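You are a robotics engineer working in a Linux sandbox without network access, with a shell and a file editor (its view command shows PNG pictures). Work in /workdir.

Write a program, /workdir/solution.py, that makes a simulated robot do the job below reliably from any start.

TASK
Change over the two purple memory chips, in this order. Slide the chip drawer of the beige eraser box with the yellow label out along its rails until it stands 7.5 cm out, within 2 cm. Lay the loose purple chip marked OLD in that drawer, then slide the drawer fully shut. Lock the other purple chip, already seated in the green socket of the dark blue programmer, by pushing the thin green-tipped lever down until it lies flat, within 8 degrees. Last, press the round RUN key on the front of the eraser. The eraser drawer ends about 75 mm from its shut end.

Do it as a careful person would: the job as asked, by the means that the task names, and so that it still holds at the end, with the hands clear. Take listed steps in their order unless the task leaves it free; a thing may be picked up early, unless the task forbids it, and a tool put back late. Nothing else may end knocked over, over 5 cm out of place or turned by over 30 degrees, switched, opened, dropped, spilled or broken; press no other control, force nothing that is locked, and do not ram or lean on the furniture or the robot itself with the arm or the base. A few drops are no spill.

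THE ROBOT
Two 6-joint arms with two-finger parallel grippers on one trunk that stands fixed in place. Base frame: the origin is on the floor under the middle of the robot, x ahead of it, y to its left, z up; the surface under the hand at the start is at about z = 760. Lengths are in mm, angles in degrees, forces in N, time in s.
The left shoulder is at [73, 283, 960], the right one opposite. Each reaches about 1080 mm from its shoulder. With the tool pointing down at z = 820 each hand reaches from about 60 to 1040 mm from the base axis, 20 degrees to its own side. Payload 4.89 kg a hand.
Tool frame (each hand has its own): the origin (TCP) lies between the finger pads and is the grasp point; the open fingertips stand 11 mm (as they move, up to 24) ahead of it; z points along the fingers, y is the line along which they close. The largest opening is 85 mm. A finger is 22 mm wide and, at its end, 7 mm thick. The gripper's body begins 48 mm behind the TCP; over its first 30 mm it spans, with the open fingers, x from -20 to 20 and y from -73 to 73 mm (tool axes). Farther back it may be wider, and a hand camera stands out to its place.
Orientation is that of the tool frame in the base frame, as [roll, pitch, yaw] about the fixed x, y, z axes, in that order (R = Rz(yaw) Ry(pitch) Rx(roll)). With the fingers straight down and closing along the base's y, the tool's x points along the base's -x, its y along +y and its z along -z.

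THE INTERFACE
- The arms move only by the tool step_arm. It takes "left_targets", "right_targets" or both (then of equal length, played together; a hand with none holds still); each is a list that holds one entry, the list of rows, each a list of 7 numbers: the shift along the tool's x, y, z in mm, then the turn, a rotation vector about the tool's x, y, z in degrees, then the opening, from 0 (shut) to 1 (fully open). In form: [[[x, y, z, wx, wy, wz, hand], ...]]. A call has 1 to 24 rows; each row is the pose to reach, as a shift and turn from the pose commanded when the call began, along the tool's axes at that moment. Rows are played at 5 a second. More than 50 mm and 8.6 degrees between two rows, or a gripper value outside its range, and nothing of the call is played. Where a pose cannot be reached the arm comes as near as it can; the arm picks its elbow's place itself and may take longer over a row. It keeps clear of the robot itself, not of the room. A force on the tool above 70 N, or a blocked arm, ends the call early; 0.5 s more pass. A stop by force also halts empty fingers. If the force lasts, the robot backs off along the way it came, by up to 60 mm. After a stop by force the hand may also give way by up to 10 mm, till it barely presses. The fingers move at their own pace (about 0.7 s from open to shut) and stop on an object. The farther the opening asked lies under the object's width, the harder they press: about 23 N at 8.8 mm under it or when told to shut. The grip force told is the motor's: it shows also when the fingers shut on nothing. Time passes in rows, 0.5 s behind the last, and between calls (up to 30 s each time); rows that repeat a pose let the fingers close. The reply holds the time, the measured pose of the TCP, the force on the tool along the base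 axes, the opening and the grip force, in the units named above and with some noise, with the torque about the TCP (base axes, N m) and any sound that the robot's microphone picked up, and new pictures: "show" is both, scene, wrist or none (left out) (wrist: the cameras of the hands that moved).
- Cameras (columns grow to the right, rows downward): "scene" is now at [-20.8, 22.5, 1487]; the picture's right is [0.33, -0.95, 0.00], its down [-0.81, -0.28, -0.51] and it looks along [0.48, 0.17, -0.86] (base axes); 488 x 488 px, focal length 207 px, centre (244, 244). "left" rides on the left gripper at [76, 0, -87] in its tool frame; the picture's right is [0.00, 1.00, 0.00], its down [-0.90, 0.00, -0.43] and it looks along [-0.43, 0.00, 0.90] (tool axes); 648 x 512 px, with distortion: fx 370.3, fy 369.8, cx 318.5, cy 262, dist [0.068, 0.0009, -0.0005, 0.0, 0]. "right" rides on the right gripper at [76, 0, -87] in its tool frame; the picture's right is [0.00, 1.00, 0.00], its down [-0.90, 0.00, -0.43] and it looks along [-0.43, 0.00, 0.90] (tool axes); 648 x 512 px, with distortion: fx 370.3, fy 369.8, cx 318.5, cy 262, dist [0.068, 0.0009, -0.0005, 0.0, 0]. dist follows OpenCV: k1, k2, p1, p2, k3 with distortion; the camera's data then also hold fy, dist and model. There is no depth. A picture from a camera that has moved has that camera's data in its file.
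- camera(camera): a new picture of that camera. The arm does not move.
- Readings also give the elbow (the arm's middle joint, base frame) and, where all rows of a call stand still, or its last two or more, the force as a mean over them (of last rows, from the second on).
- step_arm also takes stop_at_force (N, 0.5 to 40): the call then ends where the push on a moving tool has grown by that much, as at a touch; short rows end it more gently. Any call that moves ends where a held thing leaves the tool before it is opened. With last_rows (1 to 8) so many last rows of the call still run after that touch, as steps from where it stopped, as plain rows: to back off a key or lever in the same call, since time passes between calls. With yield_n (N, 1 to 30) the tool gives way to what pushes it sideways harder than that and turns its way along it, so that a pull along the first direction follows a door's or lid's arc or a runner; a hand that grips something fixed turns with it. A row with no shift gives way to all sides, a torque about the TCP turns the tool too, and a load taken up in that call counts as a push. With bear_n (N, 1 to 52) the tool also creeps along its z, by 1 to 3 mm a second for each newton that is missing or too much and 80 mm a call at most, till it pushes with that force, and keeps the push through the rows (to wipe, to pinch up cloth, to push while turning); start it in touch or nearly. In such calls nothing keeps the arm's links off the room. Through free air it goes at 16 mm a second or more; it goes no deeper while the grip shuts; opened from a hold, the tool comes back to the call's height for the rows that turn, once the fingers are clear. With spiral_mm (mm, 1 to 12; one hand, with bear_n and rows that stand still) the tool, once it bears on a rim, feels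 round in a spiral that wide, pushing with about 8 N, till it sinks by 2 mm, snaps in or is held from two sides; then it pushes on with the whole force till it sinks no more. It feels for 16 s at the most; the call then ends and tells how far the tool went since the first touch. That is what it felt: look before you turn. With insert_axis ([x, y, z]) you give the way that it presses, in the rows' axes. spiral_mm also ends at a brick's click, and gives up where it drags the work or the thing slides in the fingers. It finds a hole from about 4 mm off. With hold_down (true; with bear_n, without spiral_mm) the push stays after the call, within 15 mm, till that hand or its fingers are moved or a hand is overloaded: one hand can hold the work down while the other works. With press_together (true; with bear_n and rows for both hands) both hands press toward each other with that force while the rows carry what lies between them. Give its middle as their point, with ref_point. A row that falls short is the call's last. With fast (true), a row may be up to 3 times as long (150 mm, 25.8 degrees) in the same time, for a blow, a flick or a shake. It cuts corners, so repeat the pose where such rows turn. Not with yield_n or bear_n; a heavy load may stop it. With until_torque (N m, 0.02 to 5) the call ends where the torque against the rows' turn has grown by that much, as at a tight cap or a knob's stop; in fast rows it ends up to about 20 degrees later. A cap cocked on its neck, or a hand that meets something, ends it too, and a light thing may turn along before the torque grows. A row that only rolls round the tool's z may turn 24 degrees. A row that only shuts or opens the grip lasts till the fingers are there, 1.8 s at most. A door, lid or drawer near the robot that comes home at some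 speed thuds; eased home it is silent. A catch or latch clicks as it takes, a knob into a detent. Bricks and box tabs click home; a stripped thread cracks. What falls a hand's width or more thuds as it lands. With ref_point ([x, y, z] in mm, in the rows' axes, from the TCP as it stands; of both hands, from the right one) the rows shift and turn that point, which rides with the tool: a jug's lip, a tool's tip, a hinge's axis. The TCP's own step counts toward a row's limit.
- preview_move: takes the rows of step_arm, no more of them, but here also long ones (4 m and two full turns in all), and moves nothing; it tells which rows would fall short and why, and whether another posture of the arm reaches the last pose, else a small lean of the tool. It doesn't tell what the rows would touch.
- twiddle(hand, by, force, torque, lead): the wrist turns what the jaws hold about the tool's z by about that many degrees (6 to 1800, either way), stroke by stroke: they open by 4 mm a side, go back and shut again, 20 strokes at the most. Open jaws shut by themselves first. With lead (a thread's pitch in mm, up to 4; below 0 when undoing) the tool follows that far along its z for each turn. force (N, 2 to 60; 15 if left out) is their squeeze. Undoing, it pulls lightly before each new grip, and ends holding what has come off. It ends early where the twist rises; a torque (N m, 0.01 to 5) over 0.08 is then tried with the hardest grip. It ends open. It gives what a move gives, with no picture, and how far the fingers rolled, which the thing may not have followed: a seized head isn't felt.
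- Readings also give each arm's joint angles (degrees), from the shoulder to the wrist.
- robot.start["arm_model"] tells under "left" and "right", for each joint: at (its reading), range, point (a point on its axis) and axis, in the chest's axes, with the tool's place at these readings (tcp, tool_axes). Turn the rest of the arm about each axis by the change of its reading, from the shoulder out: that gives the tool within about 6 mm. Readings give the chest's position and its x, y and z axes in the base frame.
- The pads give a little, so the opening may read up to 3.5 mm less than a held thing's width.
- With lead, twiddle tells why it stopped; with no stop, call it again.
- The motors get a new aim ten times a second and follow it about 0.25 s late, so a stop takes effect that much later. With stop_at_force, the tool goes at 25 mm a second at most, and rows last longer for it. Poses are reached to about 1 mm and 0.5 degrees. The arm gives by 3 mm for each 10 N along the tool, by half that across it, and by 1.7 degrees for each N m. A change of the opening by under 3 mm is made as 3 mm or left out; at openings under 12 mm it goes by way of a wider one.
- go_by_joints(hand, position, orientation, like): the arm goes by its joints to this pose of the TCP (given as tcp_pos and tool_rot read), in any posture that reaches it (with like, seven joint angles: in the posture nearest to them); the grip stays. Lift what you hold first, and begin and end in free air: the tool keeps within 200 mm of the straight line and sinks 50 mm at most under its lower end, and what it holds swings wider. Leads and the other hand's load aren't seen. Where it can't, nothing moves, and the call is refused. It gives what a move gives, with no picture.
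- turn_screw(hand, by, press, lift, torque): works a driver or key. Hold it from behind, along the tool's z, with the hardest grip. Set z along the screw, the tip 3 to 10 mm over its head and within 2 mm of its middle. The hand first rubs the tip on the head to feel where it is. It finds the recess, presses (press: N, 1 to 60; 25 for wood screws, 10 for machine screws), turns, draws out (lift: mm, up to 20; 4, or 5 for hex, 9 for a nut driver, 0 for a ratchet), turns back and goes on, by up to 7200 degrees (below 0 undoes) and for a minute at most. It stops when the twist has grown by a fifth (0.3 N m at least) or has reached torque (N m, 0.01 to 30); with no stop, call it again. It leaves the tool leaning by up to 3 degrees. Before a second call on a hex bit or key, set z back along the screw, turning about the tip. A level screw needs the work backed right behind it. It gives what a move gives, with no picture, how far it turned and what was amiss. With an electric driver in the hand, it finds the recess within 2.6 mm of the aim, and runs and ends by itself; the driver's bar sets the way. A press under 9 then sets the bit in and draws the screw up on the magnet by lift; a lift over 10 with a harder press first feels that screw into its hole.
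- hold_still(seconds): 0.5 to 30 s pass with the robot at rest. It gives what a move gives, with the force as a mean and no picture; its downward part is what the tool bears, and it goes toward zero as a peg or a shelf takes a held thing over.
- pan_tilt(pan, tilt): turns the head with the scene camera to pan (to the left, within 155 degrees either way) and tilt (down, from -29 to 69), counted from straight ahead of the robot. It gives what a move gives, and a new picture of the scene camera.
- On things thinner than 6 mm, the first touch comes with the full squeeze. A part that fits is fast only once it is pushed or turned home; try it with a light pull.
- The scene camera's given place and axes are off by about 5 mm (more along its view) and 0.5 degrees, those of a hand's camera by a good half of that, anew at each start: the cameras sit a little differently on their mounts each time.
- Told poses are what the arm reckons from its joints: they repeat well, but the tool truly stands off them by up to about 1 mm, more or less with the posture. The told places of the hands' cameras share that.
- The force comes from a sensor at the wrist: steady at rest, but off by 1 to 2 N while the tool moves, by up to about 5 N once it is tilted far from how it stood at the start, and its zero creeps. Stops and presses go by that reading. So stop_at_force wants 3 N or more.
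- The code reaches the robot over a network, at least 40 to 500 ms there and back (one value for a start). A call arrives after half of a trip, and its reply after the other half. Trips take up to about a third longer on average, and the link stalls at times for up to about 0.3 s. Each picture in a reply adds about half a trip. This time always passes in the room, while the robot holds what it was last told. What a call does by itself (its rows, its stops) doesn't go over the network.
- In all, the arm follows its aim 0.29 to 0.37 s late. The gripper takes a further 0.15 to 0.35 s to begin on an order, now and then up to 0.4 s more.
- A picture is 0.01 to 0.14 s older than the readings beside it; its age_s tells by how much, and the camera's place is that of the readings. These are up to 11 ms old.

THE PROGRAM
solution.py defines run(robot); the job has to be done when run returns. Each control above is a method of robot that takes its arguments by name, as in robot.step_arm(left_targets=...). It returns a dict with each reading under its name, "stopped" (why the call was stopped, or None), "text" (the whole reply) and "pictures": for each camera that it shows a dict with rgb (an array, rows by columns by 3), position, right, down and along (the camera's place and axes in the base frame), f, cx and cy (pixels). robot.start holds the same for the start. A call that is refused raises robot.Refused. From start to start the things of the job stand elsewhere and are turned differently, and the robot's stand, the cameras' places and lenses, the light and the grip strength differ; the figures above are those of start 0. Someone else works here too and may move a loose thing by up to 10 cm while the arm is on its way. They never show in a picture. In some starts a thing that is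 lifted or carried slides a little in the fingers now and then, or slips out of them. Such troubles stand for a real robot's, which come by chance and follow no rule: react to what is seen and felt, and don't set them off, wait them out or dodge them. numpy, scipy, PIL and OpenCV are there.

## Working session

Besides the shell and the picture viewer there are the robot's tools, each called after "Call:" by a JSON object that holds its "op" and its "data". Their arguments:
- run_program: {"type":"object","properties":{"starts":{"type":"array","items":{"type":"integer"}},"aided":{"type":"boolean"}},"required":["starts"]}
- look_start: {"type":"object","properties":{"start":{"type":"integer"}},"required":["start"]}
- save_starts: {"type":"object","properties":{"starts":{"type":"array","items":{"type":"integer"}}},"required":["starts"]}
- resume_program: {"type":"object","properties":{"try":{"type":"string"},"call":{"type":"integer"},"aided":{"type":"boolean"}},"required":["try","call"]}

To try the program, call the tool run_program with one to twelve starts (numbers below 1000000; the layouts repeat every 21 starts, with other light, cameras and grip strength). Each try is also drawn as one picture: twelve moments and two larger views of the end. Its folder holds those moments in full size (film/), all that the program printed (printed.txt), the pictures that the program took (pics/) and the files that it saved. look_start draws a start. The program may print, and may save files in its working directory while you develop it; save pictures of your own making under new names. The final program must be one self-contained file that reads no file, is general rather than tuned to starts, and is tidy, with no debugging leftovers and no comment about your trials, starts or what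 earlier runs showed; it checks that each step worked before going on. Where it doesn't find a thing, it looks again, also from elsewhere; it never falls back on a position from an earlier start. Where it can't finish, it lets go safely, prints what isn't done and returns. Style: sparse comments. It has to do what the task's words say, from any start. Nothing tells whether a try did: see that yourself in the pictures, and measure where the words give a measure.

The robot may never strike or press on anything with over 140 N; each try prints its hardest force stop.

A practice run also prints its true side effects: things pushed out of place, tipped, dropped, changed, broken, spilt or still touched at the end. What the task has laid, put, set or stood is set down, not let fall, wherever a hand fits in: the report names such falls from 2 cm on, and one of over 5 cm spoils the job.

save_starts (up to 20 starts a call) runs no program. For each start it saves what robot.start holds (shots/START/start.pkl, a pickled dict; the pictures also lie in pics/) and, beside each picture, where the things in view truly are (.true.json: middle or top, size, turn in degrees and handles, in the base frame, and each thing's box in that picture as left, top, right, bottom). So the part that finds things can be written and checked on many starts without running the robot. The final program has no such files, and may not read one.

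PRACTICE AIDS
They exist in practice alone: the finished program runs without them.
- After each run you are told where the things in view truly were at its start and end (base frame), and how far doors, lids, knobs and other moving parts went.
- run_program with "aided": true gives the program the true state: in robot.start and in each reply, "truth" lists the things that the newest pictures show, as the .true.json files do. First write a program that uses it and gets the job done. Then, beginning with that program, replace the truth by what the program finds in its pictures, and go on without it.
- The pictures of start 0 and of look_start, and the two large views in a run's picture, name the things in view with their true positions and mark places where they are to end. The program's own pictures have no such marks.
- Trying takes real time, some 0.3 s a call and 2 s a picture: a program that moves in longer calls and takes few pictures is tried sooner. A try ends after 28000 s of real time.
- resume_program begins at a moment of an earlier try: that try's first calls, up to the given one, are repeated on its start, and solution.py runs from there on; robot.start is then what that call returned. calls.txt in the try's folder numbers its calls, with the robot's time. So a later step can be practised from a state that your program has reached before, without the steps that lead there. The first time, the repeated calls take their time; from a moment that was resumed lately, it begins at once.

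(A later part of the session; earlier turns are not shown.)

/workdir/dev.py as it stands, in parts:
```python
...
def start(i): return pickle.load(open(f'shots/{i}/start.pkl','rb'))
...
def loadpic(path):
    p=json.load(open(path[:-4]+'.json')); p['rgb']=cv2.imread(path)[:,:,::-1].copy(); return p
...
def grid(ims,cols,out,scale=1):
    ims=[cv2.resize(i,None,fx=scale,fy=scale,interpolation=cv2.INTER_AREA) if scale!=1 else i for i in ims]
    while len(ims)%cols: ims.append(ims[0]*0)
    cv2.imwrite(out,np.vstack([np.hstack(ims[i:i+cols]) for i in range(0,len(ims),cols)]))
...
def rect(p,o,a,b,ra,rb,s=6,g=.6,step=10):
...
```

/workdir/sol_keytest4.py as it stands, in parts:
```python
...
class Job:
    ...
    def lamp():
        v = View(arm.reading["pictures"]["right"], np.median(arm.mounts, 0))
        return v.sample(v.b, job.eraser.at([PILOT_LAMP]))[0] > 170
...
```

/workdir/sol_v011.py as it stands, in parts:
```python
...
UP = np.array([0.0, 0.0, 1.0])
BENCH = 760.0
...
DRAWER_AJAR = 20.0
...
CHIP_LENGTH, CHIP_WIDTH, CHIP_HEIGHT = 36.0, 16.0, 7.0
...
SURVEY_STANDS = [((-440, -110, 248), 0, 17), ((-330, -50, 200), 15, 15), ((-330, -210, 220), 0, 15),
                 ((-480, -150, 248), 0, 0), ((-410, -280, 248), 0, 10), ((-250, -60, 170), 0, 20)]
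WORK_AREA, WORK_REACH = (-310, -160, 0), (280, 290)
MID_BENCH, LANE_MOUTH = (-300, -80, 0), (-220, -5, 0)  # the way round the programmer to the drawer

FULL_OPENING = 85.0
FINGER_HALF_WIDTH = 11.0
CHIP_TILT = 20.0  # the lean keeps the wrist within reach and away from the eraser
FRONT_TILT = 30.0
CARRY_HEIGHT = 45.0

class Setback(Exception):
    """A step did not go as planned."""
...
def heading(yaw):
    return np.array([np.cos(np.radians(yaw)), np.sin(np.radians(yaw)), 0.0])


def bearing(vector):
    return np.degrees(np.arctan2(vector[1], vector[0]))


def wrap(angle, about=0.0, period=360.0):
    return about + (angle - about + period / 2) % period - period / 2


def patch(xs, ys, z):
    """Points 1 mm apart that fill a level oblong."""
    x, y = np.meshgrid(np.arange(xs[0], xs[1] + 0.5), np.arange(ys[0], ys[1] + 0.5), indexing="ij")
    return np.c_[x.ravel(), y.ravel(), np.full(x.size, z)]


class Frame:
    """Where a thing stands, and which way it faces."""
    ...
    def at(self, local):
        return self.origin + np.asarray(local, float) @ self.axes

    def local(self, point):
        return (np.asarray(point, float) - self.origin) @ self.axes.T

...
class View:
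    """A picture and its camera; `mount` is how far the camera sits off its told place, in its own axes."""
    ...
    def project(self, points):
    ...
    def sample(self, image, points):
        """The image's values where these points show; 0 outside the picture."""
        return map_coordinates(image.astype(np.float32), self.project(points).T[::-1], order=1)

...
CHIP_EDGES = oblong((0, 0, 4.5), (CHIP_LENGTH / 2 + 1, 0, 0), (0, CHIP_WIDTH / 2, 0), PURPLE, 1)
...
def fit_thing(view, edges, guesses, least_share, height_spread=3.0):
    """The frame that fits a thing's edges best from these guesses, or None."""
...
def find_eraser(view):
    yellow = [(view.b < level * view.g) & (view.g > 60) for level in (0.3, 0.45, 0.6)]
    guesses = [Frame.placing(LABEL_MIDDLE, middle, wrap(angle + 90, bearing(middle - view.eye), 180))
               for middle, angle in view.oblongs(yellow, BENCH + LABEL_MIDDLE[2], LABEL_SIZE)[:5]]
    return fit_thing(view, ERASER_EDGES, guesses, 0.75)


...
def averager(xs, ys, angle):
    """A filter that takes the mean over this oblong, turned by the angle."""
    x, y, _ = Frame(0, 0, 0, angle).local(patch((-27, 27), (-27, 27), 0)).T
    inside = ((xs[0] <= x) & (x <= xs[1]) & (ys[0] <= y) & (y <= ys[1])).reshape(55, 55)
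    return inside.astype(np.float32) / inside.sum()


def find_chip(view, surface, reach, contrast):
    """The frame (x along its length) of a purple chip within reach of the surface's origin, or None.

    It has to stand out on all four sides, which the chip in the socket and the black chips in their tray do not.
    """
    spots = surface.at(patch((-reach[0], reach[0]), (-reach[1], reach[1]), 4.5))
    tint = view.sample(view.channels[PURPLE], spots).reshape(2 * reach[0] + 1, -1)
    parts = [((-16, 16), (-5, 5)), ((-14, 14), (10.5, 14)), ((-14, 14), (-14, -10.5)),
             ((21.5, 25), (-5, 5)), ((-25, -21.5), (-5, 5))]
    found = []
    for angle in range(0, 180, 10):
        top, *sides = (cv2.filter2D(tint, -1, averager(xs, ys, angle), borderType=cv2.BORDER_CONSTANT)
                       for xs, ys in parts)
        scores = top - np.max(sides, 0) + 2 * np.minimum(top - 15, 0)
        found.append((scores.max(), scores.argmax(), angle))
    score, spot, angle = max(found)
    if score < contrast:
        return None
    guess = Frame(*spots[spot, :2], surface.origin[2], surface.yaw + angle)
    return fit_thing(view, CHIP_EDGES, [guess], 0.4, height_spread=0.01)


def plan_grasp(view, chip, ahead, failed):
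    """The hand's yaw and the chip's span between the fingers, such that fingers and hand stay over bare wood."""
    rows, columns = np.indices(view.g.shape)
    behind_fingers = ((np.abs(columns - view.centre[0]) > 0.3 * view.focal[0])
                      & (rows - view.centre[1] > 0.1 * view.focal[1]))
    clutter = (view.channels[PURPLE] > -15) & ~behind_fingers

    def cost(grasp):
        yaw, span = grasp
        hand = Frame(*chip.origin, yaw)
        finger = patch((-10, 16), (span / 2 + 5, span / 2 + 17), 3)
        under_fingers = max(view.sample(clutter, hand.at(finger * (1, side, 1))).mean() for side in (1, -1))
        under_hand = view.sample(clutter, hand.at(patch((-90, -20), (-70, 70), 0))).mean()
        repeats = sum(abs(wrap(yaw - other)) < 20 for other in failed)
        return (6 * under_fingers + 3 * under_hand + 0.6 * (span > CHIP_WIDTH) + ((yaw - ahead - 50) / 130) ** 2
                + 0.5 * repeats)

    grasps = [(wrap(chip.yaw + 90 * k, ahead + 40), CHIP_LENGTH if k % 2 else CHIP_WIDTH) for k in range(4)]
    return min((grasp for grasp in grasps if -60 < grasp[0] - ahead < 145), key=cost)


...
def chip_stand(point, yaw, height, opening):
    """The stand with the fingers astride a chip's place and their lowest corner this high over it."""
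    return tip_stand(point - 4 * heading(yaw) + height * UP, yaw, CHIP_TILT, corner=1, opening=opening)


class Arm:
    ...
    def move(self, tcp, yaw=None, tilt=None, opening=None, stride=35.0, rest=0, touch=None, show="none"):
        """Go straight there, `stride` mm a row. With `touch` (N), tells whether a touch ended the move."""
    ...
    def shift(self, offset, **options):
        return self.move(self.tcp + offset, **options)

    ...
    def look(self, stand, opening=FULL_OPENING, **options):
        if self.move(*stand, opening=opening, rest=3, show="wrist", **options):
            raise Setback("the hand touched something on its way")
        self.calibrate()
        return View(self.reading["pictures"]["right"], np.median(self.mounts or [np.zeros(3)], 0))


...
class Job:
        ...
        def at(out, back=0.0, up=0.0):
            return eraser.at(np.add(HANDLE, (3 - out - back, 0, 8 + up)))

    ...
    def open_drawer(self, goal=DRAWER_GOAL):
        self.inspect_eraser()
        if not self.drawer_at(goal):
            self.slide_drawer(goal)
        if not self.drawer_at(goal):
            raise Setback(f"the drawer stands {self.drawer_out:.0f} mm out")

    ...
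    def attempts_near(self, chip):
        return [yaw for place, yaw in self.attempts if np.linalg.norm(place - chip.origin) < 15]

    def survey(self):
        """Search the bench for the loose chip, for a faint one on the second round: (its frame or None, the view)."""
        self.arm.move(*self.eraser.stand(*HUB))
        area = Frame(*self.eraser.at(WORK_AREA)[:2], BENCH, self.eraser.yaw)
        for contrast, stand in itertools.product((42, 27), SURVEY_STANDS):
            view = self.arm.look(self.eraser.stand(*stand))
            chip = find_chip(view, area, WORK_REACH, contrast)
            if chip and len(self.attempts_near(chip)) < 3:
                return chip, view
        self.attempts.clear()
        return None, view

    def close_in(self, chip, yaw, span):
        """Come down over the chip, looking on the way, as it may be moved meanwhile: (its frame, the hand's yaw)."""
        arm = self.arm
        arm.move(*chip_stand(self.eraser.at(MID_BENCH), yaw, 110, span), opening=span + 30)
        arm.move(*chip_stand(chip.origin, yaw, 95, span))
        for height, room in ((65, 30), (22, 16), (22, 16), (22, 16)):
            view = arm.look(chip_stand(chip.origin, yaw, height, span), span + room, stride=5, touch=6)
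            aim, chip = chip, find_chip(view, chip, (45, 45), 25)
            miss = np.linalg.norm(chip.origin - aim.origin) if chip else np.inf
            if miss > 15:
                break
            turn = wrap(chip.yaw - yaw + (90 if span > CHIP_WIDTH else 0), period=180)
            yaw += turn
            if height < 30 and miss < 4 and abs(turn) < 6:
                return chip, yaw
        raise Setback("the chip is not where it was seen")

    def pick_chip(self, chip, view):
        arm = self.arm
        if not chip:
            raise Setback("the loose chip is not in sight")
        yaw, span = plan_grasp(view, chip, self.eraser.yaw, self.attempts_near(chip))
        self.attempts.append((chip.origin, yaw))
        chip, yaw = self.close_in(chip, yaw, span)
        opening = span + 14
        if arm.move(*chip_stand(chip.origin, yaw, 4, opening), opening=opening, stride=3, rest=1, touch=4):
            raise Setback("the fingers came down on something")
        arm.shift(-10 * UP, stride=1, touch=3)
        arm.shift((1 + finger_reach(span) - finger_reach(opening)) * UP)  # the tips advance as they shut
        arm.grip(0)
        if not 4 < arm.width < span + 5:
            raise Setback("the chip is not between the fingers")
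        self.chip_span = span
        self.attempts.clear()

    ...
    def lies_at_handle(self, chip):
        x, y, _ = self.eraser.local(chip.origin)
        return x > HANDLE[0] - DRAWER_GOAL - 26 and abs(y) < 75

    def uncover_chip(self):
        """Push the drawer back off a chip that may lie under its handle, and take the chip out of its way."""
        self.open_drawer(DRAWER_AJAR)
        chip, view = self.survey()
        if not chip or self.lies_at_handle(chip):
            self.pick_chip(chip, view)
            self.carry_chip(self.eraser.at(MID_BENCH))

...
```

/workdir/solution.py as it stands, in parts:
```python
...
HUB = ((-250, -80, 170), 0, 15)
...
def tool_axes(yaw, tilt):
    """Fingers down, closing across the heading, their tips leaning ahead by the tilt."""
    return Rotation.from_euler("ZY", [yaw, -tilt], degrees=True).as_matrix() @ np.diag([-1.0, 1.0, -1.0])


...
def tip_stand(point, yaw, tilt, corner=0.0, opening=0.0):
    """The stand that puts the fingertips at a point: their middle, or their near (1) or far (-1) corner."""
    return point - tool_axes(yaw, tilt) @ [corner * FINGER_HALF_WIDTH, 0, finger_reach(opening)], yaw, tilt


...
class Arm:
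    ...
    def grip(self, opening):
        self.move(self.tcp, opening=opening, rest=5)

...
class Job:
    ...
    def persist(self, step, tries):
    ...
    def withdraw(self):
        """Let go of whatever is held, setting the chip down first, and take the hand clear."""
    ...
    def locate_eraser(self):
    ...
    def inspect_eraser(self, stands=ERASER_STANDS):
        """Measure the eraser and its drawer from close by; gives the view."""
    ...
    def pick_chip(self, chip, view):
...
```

View /workdir/v/s98.png

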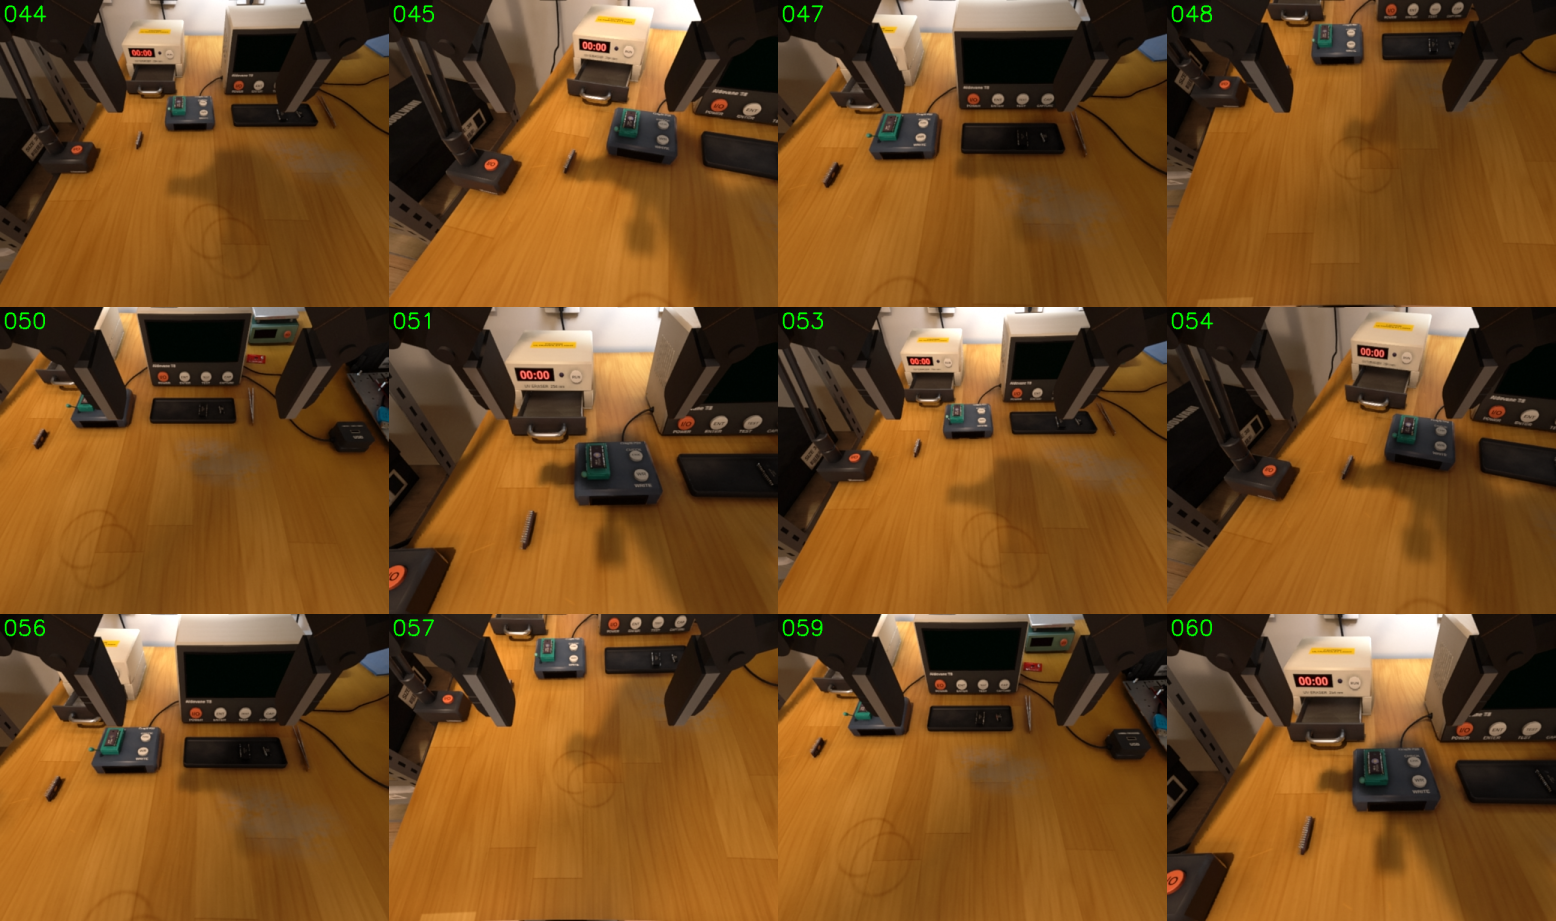

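View /workdir/v/s102.png

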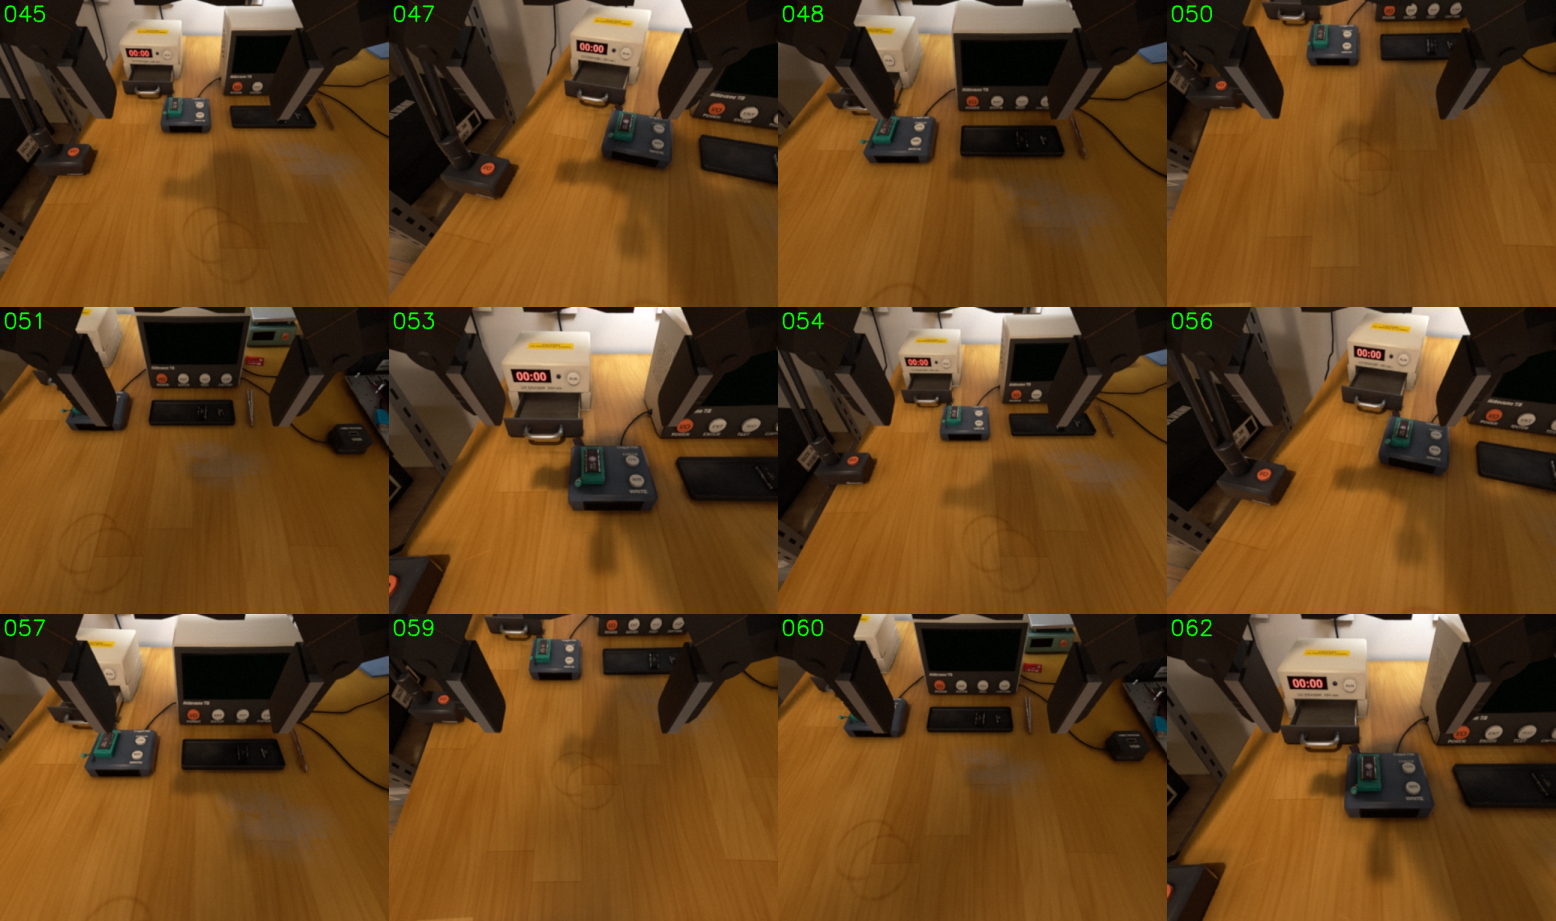

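View /workdir/v/s95.png

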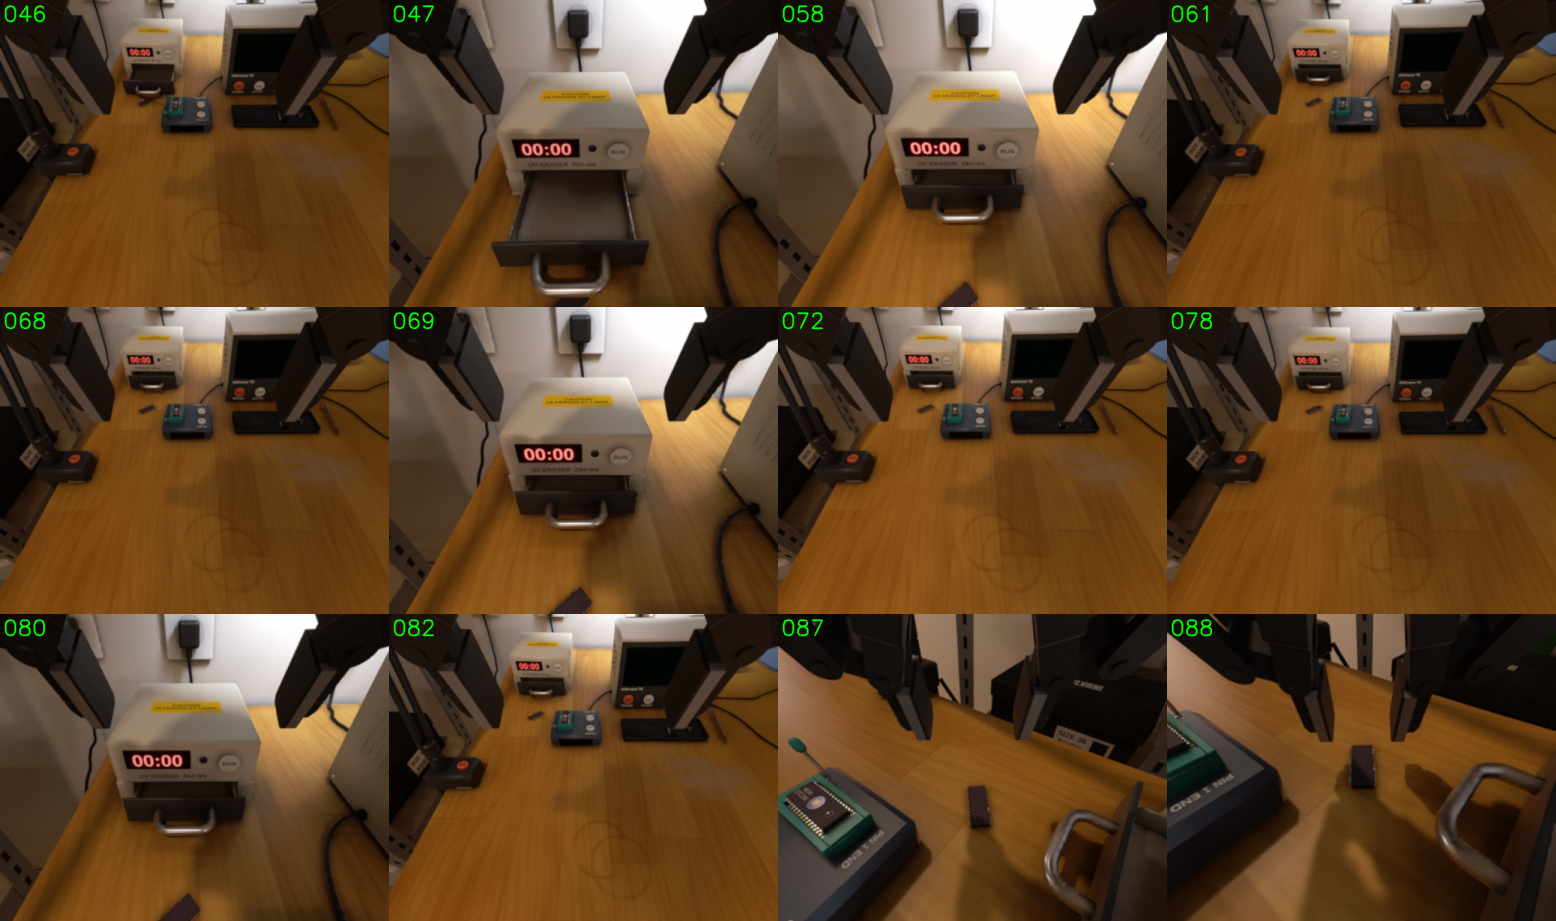

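```bash
cd /workdir && ls runs/021_start95/ runs/021_start95/film runs/021_start95/pics | head -100; cat runs/021_start95/printed.txt; cat dev.py
```

```text
runs/021_start95/:
calls.txt
film
film.png
pics
printed.txt
solution.py

runs/021_start95/film:
00_0s.png
01_20s.png
02_40s.png
03_60s.png
04_80s.png
05_101s.png
06_124s.png
07_148s.png
08_177s.png
09_209s.png
10_248s.png
11_281s.png

runs/021_start95/pics:
000_left.json
000_left.png
000_right.json
000_right.png
000_scene.json
000_scene.png
001_right.json
001_right.png
004_right.json
004_right.png
015_right.json
015_right.png
018_right.json
018_right.png
023_right.json
023_right.png
024_right.json
024_right.png
043_right.json
043_right.png
046_right.json
046_right.png
047_right.json
047_right.png
058_right.json
058_right.png
061_right.json
061_right.png
068_right.json
068_right.png
069_right.json
069_right.png
072_right.json
072_right.png
078_right.json
078_right.png
080_right.json
080_right.png
082_right.json
082_right.png
087_right.json
087_right.png
088_right.json
088_right.png
107_right.json
107_right.png
117_right.json
117_right.png
119_right.json
119_right.png
123_right.json
123_right.png
124_right.json
124_right.png
139_right.json
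139_right.png
drop -92 0 90 [array([-109.,    5.,    3.])] 82.5
setback: stopped in row 5 (right hand): the arm was blocked (hand on something outside); the commanded pose is now the measured one
setback: stopped in row 6 (right hand): the arm was blocked (hand on something outside); the commanded pose is now the measured one
laid 280.5
import pickle,json,glob,cv2,numpy as np
from scipy.spatial.transform import Rotation as Rot
def start(i): return pickle.load(open(f'shots/{i}/start.pkl','rb'))
def truth(i):
    T={}
    for f in glob.glob(f'shots/{i}/pics/*.true.json'):
        for t in json.load(open(f))['things']: T[t['name']]=t
    return T
def off(i): return np.array(truth(i)['eraser drawer']['handles'][0])-[752,130,784]
def KD(p): return np.array([[p['f'],0,p['cx']],[0,p.get('fy',p['f']),p['cy']],[0,0,1.]]), np.array(p.get('dist',[0,0,0,0,0]),float)
def Rc(p): return np.array([p['right'],p['down'],p['along']],float)
def ray(p,u,v):
    K,D=KD(p); x=cv2.undistortPoints(np.array([[[u,v]]],float),K,D)[0,0]
    d=Rc(p).T@np.array([x[0],x[1],1]); return d/np.linalg.norm(d)
def hit(p,u,v,p0,n=(0,0,1)):
    d=ray(p,u,v); o=np.array(p['position'],float); n=np.array(n,float)
    if np.isscalar(p0): p0=n*p0
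    return o+d*((np.array(p0)-o)@n)/(d@n)
def proj(p,X):
    K,D=KD(p); Xc=(np.atleast_2d(X)-np.array(p['position']))@Rc(p).T
    return cv2.projectPoints(Xc.reshape(-1,1,3).astype(float),np.zeros(3),np.zeros(3),K,D)[0].reshape(-1,2)
def loadpic(path):
    p=json.load(open(path[:-4]+'.json')); p['rgb']=cv2.imread(path)[:,:,::-1].copy(); return p
def tri(obs):
    A=np.zeros((3,3));b=np.zeros(3)
    for p,u,v in obs:
        d=ray(p,u,v);M=np.eye(3)-np.outer(d,d);A+=M;b+=M@np.array(p['position'])
    return np.linalg.solve(A,b)
def recs(pat='runs/006_*'):
    for d in sorted(glob.glob(pat)):
        r,o=pickle.load(open(d+'/rec.pkl','rb')); yield d,r,o
def grid(ims,cols,out,scale=1):
    ims=[cv2.resize(i,None,fx=scale,fy=scale,interpolation=cv2.INTER_AREA) if scale!=1 else i for i in ims]
    while len(ims)%cols: ims.append(ims[0]*0)
    cv2.imwrite(out,np.vstack([np.hstack(ims[i:i+cols]) for i in range(0,len(ims),cols)]))
def up(p): return p['rgb'][::-1,::-1,::-1].copy()
def rect(p,o,a,b,ra,rb,s=6,g=.6,step=10):
    A,B=np.meshgrid(np.arange(ra[0],ra[1],np.sign(ra[1]-ra[0])/s),np.arange(rb[0],rb[1],np.sign(rb[1]-rb[0])/s))
    W=np.array(o)+A[...,None]*np.array(a)+B[...,None]*np.array(b)
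    m=proj(p,W.reshape(-1,3)).reshape(*A.shape,2).astype(np.float32)
    im=cv2.remap(p['rgb'][:,:,::-1].copy(),m,None,cv2.INTER_CUBIC)
    im=(255*(im/255.)**g).astype(np.uint8)
    for t in range(min(ra),max(ra)+1):
        if t%step==0: x=int(abs(t-ra[0])*s); cv2.putText(im,str(t),(x-10,12),0,.4,(0,255,0),1)
    for t in range(min(rb),max(rb)+1):
        if t%step==0:
            y=int(abs(t-rb[0])*s); cv2.putText(im,str(t),(0,y+4),0,.4,(0,255,0),1)
            for u in range(min(ra),max(ra)+1):
                if u%step==0: cv2.circle(im,(int(abs(u-ra[0])*s),y),1,(0,255,0),-1)
    return im
def fix(p,x):
    q=dict(p); R=Rc(p); q['position']=np.array(p['position'])+R.T@x[:3]
    R2=Rot.from_rotvec(x[3:6],degrees=True).as_matrix().T@R
    q['right'],q['down'],q['along']=R2; return q
```

```bash
cd /workdir && cat > t95.py <<'E'
import importlib.util,numpy as np
from dev import *
spec=importlib.util.spec_from_file_location('S','sol_v011.py');S=importlib.util.module_from_spec(spec);spec.loader.exec_module(S)
E=S.Frame(910,80,760,0)
fails=[]
for n in ('061','072','082'):
    p=loadpic(f'runs/021_start95/pics/{n}_right.png'); v=S.View(p,np.zeros(3))
    c=S.find_chip(v,S.Frame(*E.at(S.WORK_AREA)[:2],760,0),S.WORK_REACH,42)
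    g=S.plan_grasp(v,c,0,fails); fails.append(g[0]); print(n,E.local(c.origin).round(),c.yaw,g)
E
python t95.py; python - <<'E'
import cv2,sys
sys.path.insert(0,'/workdir')
from dev import grid
ims=[cv2.imread(f'/workdir/runs/021_start95/film/{n}.png') for n in ('06_124s','07_148s','08_177s')]
print(ims[0].shape); grid(ims,3,'/workdir/v/s.png',1.0)
E
```

```text
061 [-111.    4.   -0.] 133.53893956581504 (-46.46106043418496, 16.0)
072 [-111.    4.   -0.] 127.95026960719629 (-52.049730392803724, 16.0)
082 [-111.    4.   -0.] 127.43124652740688 (127.43124652740687, 16.0)
(400, 640, 3)
```

View /workdir/v/s.png

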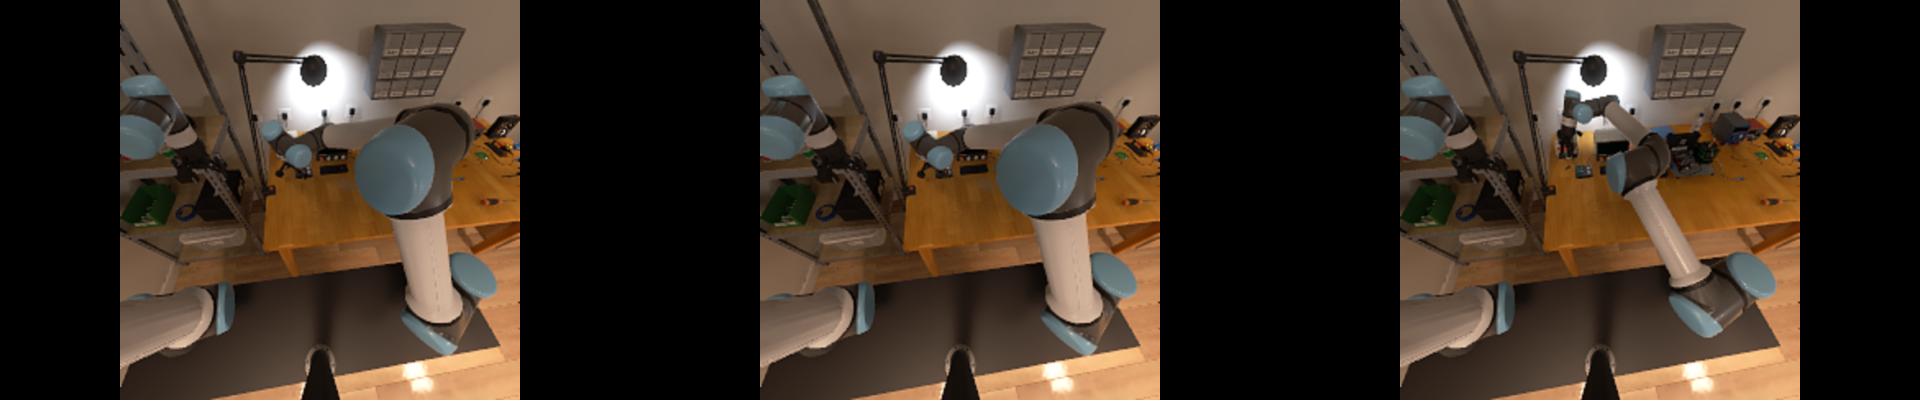

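```bash
cd /workdir && cat > t_l.py <<'E'
from dev import *
p=loadpic('runs/021_start95/pics/000_scene.png')
E=np.array([910,80,760.]); piv=E+[-291,120,0]; d=np.array([195,-163,0.]); d/=np.linalg.norm(d)
im=rect(p,piv,d,(0,0,1),(-100,350),(650,0),s=1.3,step=50)
cv2.imwrite('v/s.png',im)
s=start(0); m=s['arm_model']['right']; print(m)
E
python t_l.py
```

```text
{'at': [16.52, 7.79, 0.0, 92.12, 100.01, 90.0, 16.53], 'range': [[-170.0, 170.0], [-95.0, 112.0], [0.0, 0.0], [2.0, 164.0], [-66.0, 273.0], [-170.0, 170.0], [-175.0, 175.0]], 'point': [[60.0, -420.0, 0.0], [20.8, -287.7, 0.0], [20.8, -287.7, 0.0], [113.2, -396.9, 421.1], [483.4, -287.1, 353.7], [447.3, -165.4, 353.7], [543.4, -136.9, 253.8]], 'axis': [[0.0, 0.0, 1.0], [-0.2843, 0.9587, 0.0], [0.0, 0.0, 0.0], [-0.2843, 0.9587, 0.0], [0.2843, -0.9587, 0.0], [-0.9587, -0.2843, -0.0018], [0.0017, 0.0005, -1.0]], 'slides': [False, False, False, False, False, False, False], 'tcp': [543.6, -136.8, 111.8], 'tool_axes': [[-1.0, 0.0001, -0.0017], [0.0001, 1.0, 0.0005], [0.0017, 0.0005, -1.0]]}
```

View /workdir/v/s.png

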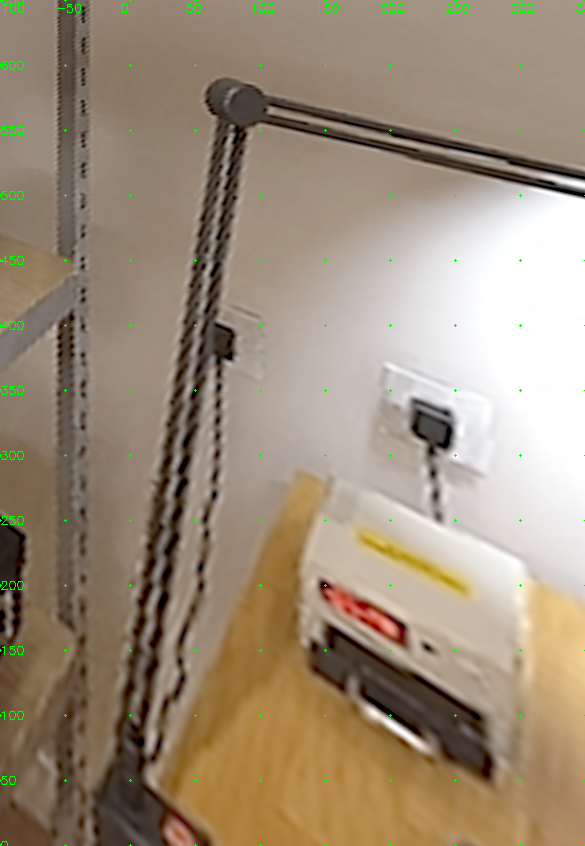

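```bash
cd /workdir && cat > t98.py <<'E'
import importlib.util,numpy as np
from dev import *
spec=importlib.util.spec_from_file_location('S','sol_v011.py');S=importlib.util.module_from_spec(spec);spec.loader.exec_module(S)
E=S.Frame(860,80,760,0)
def score(view,surface,reach,parts,purple=15):
    spots = surface.at(S.patch((-reach[0], reach[0]), (-reach[1], reach[1]), 4.5))
    tint = view.sample(view.channels[S.PURPLE], spots).reshape(2 * reach[0] + 1, -1)
    found=[]
    for angle in range(0, 180, 10):
        top, *sides = (cv2.filter2D(tint, -1, S.averager(xs, ys, angle), borderType=cv2.BORDER_CONSTANT) for xs, ys in parts)
        scores = top - np.max(sides, 0) + 2 * np.minimum(top - purple, 0)
        k=scores.argmax(); found.append((scores.max(), k, angle,top.ravel()[k]))
    s,k,a,t=max(found); return round(float(s),1),E.local(spots[k]).round()[:2],a,round(float(t))
P=[((-16, 16), (-5, 5)), ((-14, 14), (10.5, 14)), ((-14, 14), (-14, -10.5)),((21.5, 25), (-5, 5)), ((-25, -21.5), (-5, 5))]
P2=[((-16, 16), (-3, 3))]+P[1:]
ims=[]
for n in ('044','045','047','048','050','051'):
    p=loadpic(f'runs/021_start98/pics/{n}_right.png'); v=S.View(p,np.zeros(3))
    A=S.Frame(*E.at(S.WORK_AREA)[:2],760,0)
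    print(n,score(v,A,S.WORK_REACH,P),score(v,A,S.WORK_REACH,P2,-5))
    im=rect(p,(620,83,764.5),(0,-1,0),(-1,0,0),(-35,35),(-35,35),s=3.5); ims.append(im)
grid(ims,6,'v/s.png')
for n in ('045','047','048','050','051','053'):
    p=loadpic(f'runs/021_start102/pics/{n}_right.png'); v=S.View(p,np.zeros(3))
    print(102,n,score(v,A,S.WORK_REACH,P),score(v,A,S.WORK_REACH,P2,-5))
E
python t98.py
```

```text
044 (18.4, array([-194., -106.]), 70, 27) (45.4, array([-235.,   -0.]), 0, 4)
045 (21.4, array([-120.,  -71.]), 0, 21) (48.9, array([-234.,    1.]), 0, 1)
047 (22.6, array([-235.,    1.]), 0, 0) (61.3, array([-236.,   -0.]), 170, 7)
048 (18.5, array([-119.,  -65.]), 10, 19) (20.4, array([-201.,  -83.]), 110, 29)
050 (26.0, array([-235.,    2.]), 0, 1) (60.9, array([-235.,    1.]), 170, 6)
051 (22.7, array([-127.,  -75.]), 0, 23) (59.4, array([-235.,   -0.]), 0, 6)
102 045 (14.9, array([-264.,  114.]), 40, 22) (14.9, array([-264.,  114.]), 40, 22)
102 047 (19.8, array([-127.,  -65.]), 0, 20) (26.3, array([-97., -45.]), 160, 15)
102 048 (19.3, array([-126.,  -46.]), 10, 19) (21.4, array([-125.,  -47.]), 10, 21)
102 050 (16.1, array([-120.,  -56.]), 0, 16) (17.3, array([-119.,  -58.]), 10, 17)
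102 051 (9.9, array([ -41., -190.]), 70, 15) (37.0, array([-115., -390.]), 150, -6)
102 053 (20.3, array([-132.,  -66.]), 0, 20) (29.5, array([-83., -47.]), 160, 11)
```

View /workdir/v/s.png

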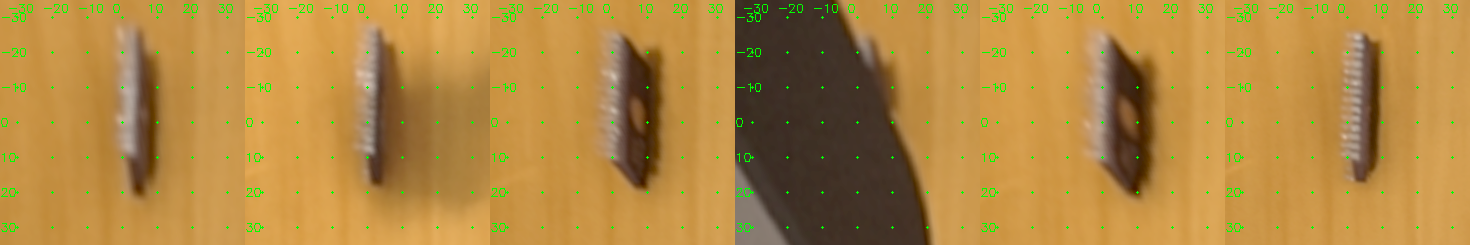

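```bash
cd /workdir && python - <<'E'
s=open('sol_v011.py').read()
def rep(a,b):
    global s
    assert s.count(a)==1,(s.count(a),a)
    s=s.replace(a,b)
rep('''((-410, -280, 248), 0, 10), ((-250, -60, 170), 0, 20)]''','''((-410, -280, 248), 0, 10), ((-250, -60, 170), 0, 20),
                 ((-60, -35, 125), 0, 10)]''')
rep('''  # the way round the programmer to the drawer
''','''  # the way round the programmer to the drawer
LAMP_POLE, LAMP_CLEARANCE = (-260, 95, 0), 80.0
''')
rep('''FRONT_TILT = 30.0
''','''WRIST_SETBACK = 100.0  # how far that lean puts the wrist behind the fingertips
FRONT_TILT = 30.0
'''.replace('WRIST_SETBACK','WRIST_BEHIND'))
rep('''def find_chip(view, surface, reach, contrast):
    """The frame (x along its length) of a purple chip within reach of the surface's origin, or None.
''','''def spot_chip(view, surface, reach, half_width, least_tint):
    """The likeliest chip within reach of the surface's origin: (its contrast, its frame with x along its length).
''')
rep('''    parts = [((-16, 16), (-5, 5)), ((-14''','''    parts = [((-16, 16), (-half_width, half_width)), ((-14''')
rep('np.minimum(top - 15, 0)','np.minimum(top - least_tint, 0)')
rep('''    if score < contrast:
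        return None
    guess = Frame(*spots[spot, :2], surface.origin[2], surface.yaw + angle)
    return fit_thing(view, CHIP_EDGES, [guess], 0.4, height_spread=0.01)
''','''    return score, Frame(*spots[spot, :2], surface.origin[2], surface.yaw + angle)


def find_chip(view, surface, reach, contrast):
    """The frame of a purple chip that lies flat, or None."""
    score, guess = spot_chip(view, surface, reach, half_width=5, least_tint=15)
    return fit_thing(view, CHIP_EDGES, [guess], 0.4, height_spread=0.01) if score >= contrast else None


def find_tipped_chip(view, surface, reach):
    """The rough frame of a chip that stands on its side, with its grey pins up, or None."""
    score, guess = spot_chip(view, surface, reach, half_width=3, least_tint=-5)
    return guess if score >= 44 else None
''')
rep('''def plan_grasp(view, chip, ahead, failed):
    """The hand's yaw and the chip's span between the fingers, such that fingers and hand stay over bare wood."""
''','''def plan_grasp(view, chip, eraser, failed):
    """The hand's yaw and the chip's span between the fingers, with the hand over bare wood and clear of the lamp."""
    ahead = eraser.yaw
''')
rep('''        repeats = sum(abs(wrap(yaw - other)) < 20 for other in failed)
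        return (6 * under_fingers + 3 * under_hand + 0.6 * (span > CHIP_WIDTH) + ((yaw - ahead - 50) / 130) ** 2
                + 0.5 * repeats)
''','''        wrist_way = np.linspace(eraser.at(MID_BENCH), chip.origin, 20) - WRIST_BEHIND * heading(yaw)
        at_lamp = np.linalg.norm(wrist_way - eraser.at(LAMP_POLE), axis=1).min() < LAMP_CLEARANCE
        repeats = sum(abs(wrap(yaw - other)) < 20 for other in failed)
        return (20 * at_lamp + 6 * under_fingers + 3 * under_hand + 0.6 * (span > CHIP_WIDTH) + 0.5 * repeats
                + ((yaw - ahead - 50) / 130) ** 2)
''')
rep('plan_grasp(view, chip, self.eraser.yaw, self.attempts_near(chip))','plan_grasp(view, chip, self.eraser, self.attempts_near(chip))')
rep('''    def survey(self):''','''    def work_area(self):
        return Frame(*self.eraser.at(WORK_AREA)[:2], BENCH, self.eraser.yaw)

    def survey(self):''')
rep('''        area = Frame(*self.eraser.at(WORK_AREA)[:2], BENCH, self.eraser.yaw)
        for contrast''','''        for contrast''')
rep('find_chip(view, area, WORK_REACH, contrast)','find_chip(view, self.work_area(), WORK_REACH, contrast)')
rep('''    def close_in(self, chip, yaw, span):''','''    def hover(self, point, yaw, span, opening):
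        self.arm.move(*chip_stand(self.eraser.at(MID_BENCH), yaw, 110, span), opening=opening)
        self.arm.move(*chip_stand(point, yaw, 95, span))

    def close_in(self, chip, yaw, span):''')
rep('''        arm.move(*chip_stand(self.eraser.at(MID_BENCH), yaw, 110, span), opening=span + 30)
        arm.move(*chip_stand(chip.origin, yaw, 95, span))
''','''        self.hover(chip.origin, yaw, span, opening=span + 30)
''')
rep('''    def uncover_chip(self):
        """Push the drawer back off a chip that may lie under its handle, and take the chip out of its way."""
        self.open_drawer(DRAWER_AJAR)
        chip, view = self.survey()
        if not chip or self.lies_at_handle(chip):
''','''    def topple_chip(self):
        """Look for a chip that has fallen onto its side, and push it over with the shut fingertips."""
        arm, eraser = self.arm, self.eraser
        for stand in SURVEY_STANDS:
            view = arm.look(eraser.stand(*stand))
            chip = find_tipped_chip(view, self.work_area(), WORK_REACH)
            if chip:
                yaw, _ = plan_grasp(view, chip, eraser, [])
                aside = 28 * heading(wrap(chip.yaw + 90, bearing(eraser.at(MID_BENCH) - chip.origin), 180))
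                self.hover(chip.origin + aside, yaw, 0, opening=0)
                if not arm.move(*chip_stand(chip.origin + aside, yaw, 9, 0), stride=5, rest=1, touch=4):
                    arm.shift(-1.2 * aside, stride=3, rest=1, touch=4)
                arm.shift(60 * UP, stride=15)
                return

    def uncover_chip(self):
        """Push the drawer back off a chip that may lie under its handle, and take the chip out of its way."""
        self.open_drawer(DRAWER_AJAR)
        chip, view = self.survey()
        if not chip:
            self.topple_chip()
            raise Setback("no loose chip was seen lying flat")
        if self.lies_at_handle(chip):
''')
open('sol_v012.py','w').write(s)
E
awk 'length>120' sol_v012.py
cat > t_fp.py <<'E'
import importlib.util,numpy as np,sys
from multiprocessing import Pool
from dev import *
spec=importlib.util.spec_from_file_location('S','sol_v012.py');S=importlib.util.module_from_spec(spec);spec.loader.exec_module(S)
def one(d):
    out=[];E=None
    for f in sorted(glob.glob(d+'/pics/*_right.png'))[1:60]:
        p=loadpic(f); v=S.View(p,np.zeros(3))
        if E is None:
            E=S.find_eraser(v); continue
        if p['position'][2]<1000: continue
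        A=S.Frame(*E.at(S.WORK_AREA)[:2],760,E.yaw)
        c=S.find_chip(v,A,S.WORK_REACH,27)
        if c:
            u=v.project(c.origin[None])[0]; ch=v.channels[S.PURPLE]; cv2.circle(ch,(int(u[0]),int(u[1])),40,-45,-1)
        s,g=S.spot_chip(v,A,S.WORK_REACH,3,-5); out.append((round(float(s)),tuple(E.local(g.origin).round()[:2].astype(int).tolist()),f[-13:-10]))
    return d,sorted(out)[::-1][:2]
ds=[d for d in sorted(glob.glob('runs/*')) if d[5:8] in sys.argv[1:]]
with Pool(4) as P:
    for r in P.map(one,ds): print(*r)
E
ls runs | cut -c1-3 | uniq -c | tr '\n' ' '; nproc; time python t_fp.py 008 009 021
```

```text
      1 003       1 004       1 005       8 006       2 007       8 008      11 009       1 010       1 011       1 012       1 013       1 014       6 015       4 016       4 017       1 018       1 019      10 020      10 021 2
runs/008_start63 [(21, (-188, -81), '019')]
runs/008_start65 [(21, (-194, -69), '018')]
runs/008_start67 [(15, (-189, -53), '018')]
runs/008_start69 [(19, (-193, -93), '019')]
runs/008_start72 [(43, (-471, 66), '032'), (27, (-194, -74), '018')]
runs/008_start73 [(20, (-120, -61), '019')]
runs/008_start78 [(24, (-107, -58), '019'), (21, (-106, -57), '032')]
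runs/008_start79 [(19, (-175, -348), '019')]
runs/009_start102 [(16, (-261, 112), '019')]
runs/009_start103 [(19, (-191, -85), '019'), (19, (-193, -104), '032')]
runs/009_start104 [(22, (-102, -54), '018')]
runs/009_start85 [(23, (-196, -110), '020')]
runs/009_start89 [(30, (-196, -57), '032'), (25, (-198, -57), '019')]
runs/009_start91 [(20, (-191, -116), '018')]
runs/009_start92 [(21, (-195, -70), '019')]
runs/009_start95 [(20, (-108, -60), '019')]
runs/009_start96 [(17, (-100, -56), '049'), (16, (-99, -61), '018')]
runs/009_start97 [(22, (-202, -65), '018')]
runs/009_start98 [(22, (-201, -103), '018')]
runs/021_start102 [(39, (-119, -390), '089'), (36, (-109, -391), '051')]
runs/021_start103 [(21, (-190, -90), '019')]
runs/021_start85 [(30, (-197, -80), '048'), (22, (-202, -95), '019')]
runs/021_start89 [(28, (-196, -94), '061'), (28, (-197, -57), '098')]
runs/021_start91 [(21, (-109, -67), '045'), (19, (-191, -117), '018')]
runs/021_start92 [(28, (-46, 0), '054'), (28, (-46, 0), '045')]
runs/021_start95 [(22, (-107, -55), '082'), (21, (-119, -389), '068')]
runs/021_start96 [(28, (-104, -393), '060'), (25, (-104, -393), '051')]
runs/021_start97 [(23, (-202, -64), '018'), (20, (-202, -113), '045')]
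runs/021_start98 [(62, (-238, 2), '078'), (62, (-239, 2), '104')]
real	4m58.656s
user	9m23.253s
sys	0m2.650s
```

```bash
cd /workdir && sed -i 's/score >= 44 else None/score >= 46 else None/' sol_v012.py && cat > droptail2.py <<'E'


DROPS = {(500, -148): (-150, -5, 0, 1), (606, -271): (-280, -60, 40, 1), (552, -156): (-125, 5, 25, 1),
         (561, -189): (-350, -150, 95, 1), (493, -188): (-240, 5, 75, 1),
         (564, -19): (-97, -56, 100, 0), (590, -193): (-200, 0, 55, 0), (541, 62): (-130, 30, 45, 0)}


def run(robot):
    job = Job(robot); arm = job.arm
    c = [x for x in robot.start["truth"] if x["name"] == "used memory chip"][0]["centre"]
    x, y, yaw, side = DROPS[min(DROPS, key=lambda k: np.hypot(k[0] - c[0], k[1] - c[1]))]
    job.locate_eraser(); job.inspect_eraser(); E = job.eraser
    job.persist(lambda: job.pick_chip(*job.survey()), 4)
    arm.shift(45 * UP); span = job.chip_span; P = E.at((-330, -110, 0))
    arm.move(*chip_stand(P, 90 if span < 20 else 0, 45, span))
    arm.move(*chip_stand(P, arm.yaw, 2, span), stride=5, rest=2)
    arm.grip(span + 14); job.chip_span = None; arm.shift(70 * UP)
    t0, t1 = (-28, 45) if side else (20, 20)
    def st(p, a, t, h): return tip_stand(p + h * UP - np.sign(t) * 4 * heading(a), a, t, corner=np.sign(t), opening=36)
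    arm.move(*st(P, 0, t0, 70), opening=60); arm.look(st(P, 0, t0, 40), 60)
    P = np.array([x for x in arm.reading["truth"] if x["name"] == "used memory chip"][0]["centre"]); P[2] = 760
    arm.move(*st(P, 0, t0, 1.5), stride=5, rest=2); arm.grip(0)
    ref = arm.axes.T @ (P + 3.5 * UP - arm.tcp); arm.shift(60 * UP)
    def held(p, a, t, h): return p + h * UP - tool_axes(a, t) @ ref, a, t
    arm.move(*held(E.at(MID_BENCH), yaw, 20, 70))
    arm.move(*held(E.at((x, y, 0)), yaw, t1, 70))
    arm.move(*held(E.at((x, y, 0)), yaw, t1, 18), stride=5, rest=1, touch=3) or arm.shift(-20 * UP, stride=1, touch=3)
    arm.grip(50); arm.shift(70 * UP); job.withdraw(); job.open_drawer()
    arm.look(E.stand(*HUB))
    print("drop", x, y, yaw, [(E.local(x["centre"]).round(), x.get("yaw"), x.get("tilt")) for x in arm.reading["truth"] if x["name"] == "used memory chip"], arm.reading["time_s"])
    try:
        job.persist(job.lay_chip, 4); print("laid", [x.get("tilt") for x in arm.reading["truth"] if x["name"] == "used memory chip"], arm.reading["time_s"])
    except Setback as s:
        print("FAILED", s)
E
cat sol_v012.py droptail2.py > solution.py; python -m pyflakes sol_v012.py 2>/dev/null; python -c "import ast;ast.parse(open('solution.py').read())"
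```

```text
(no output)
```

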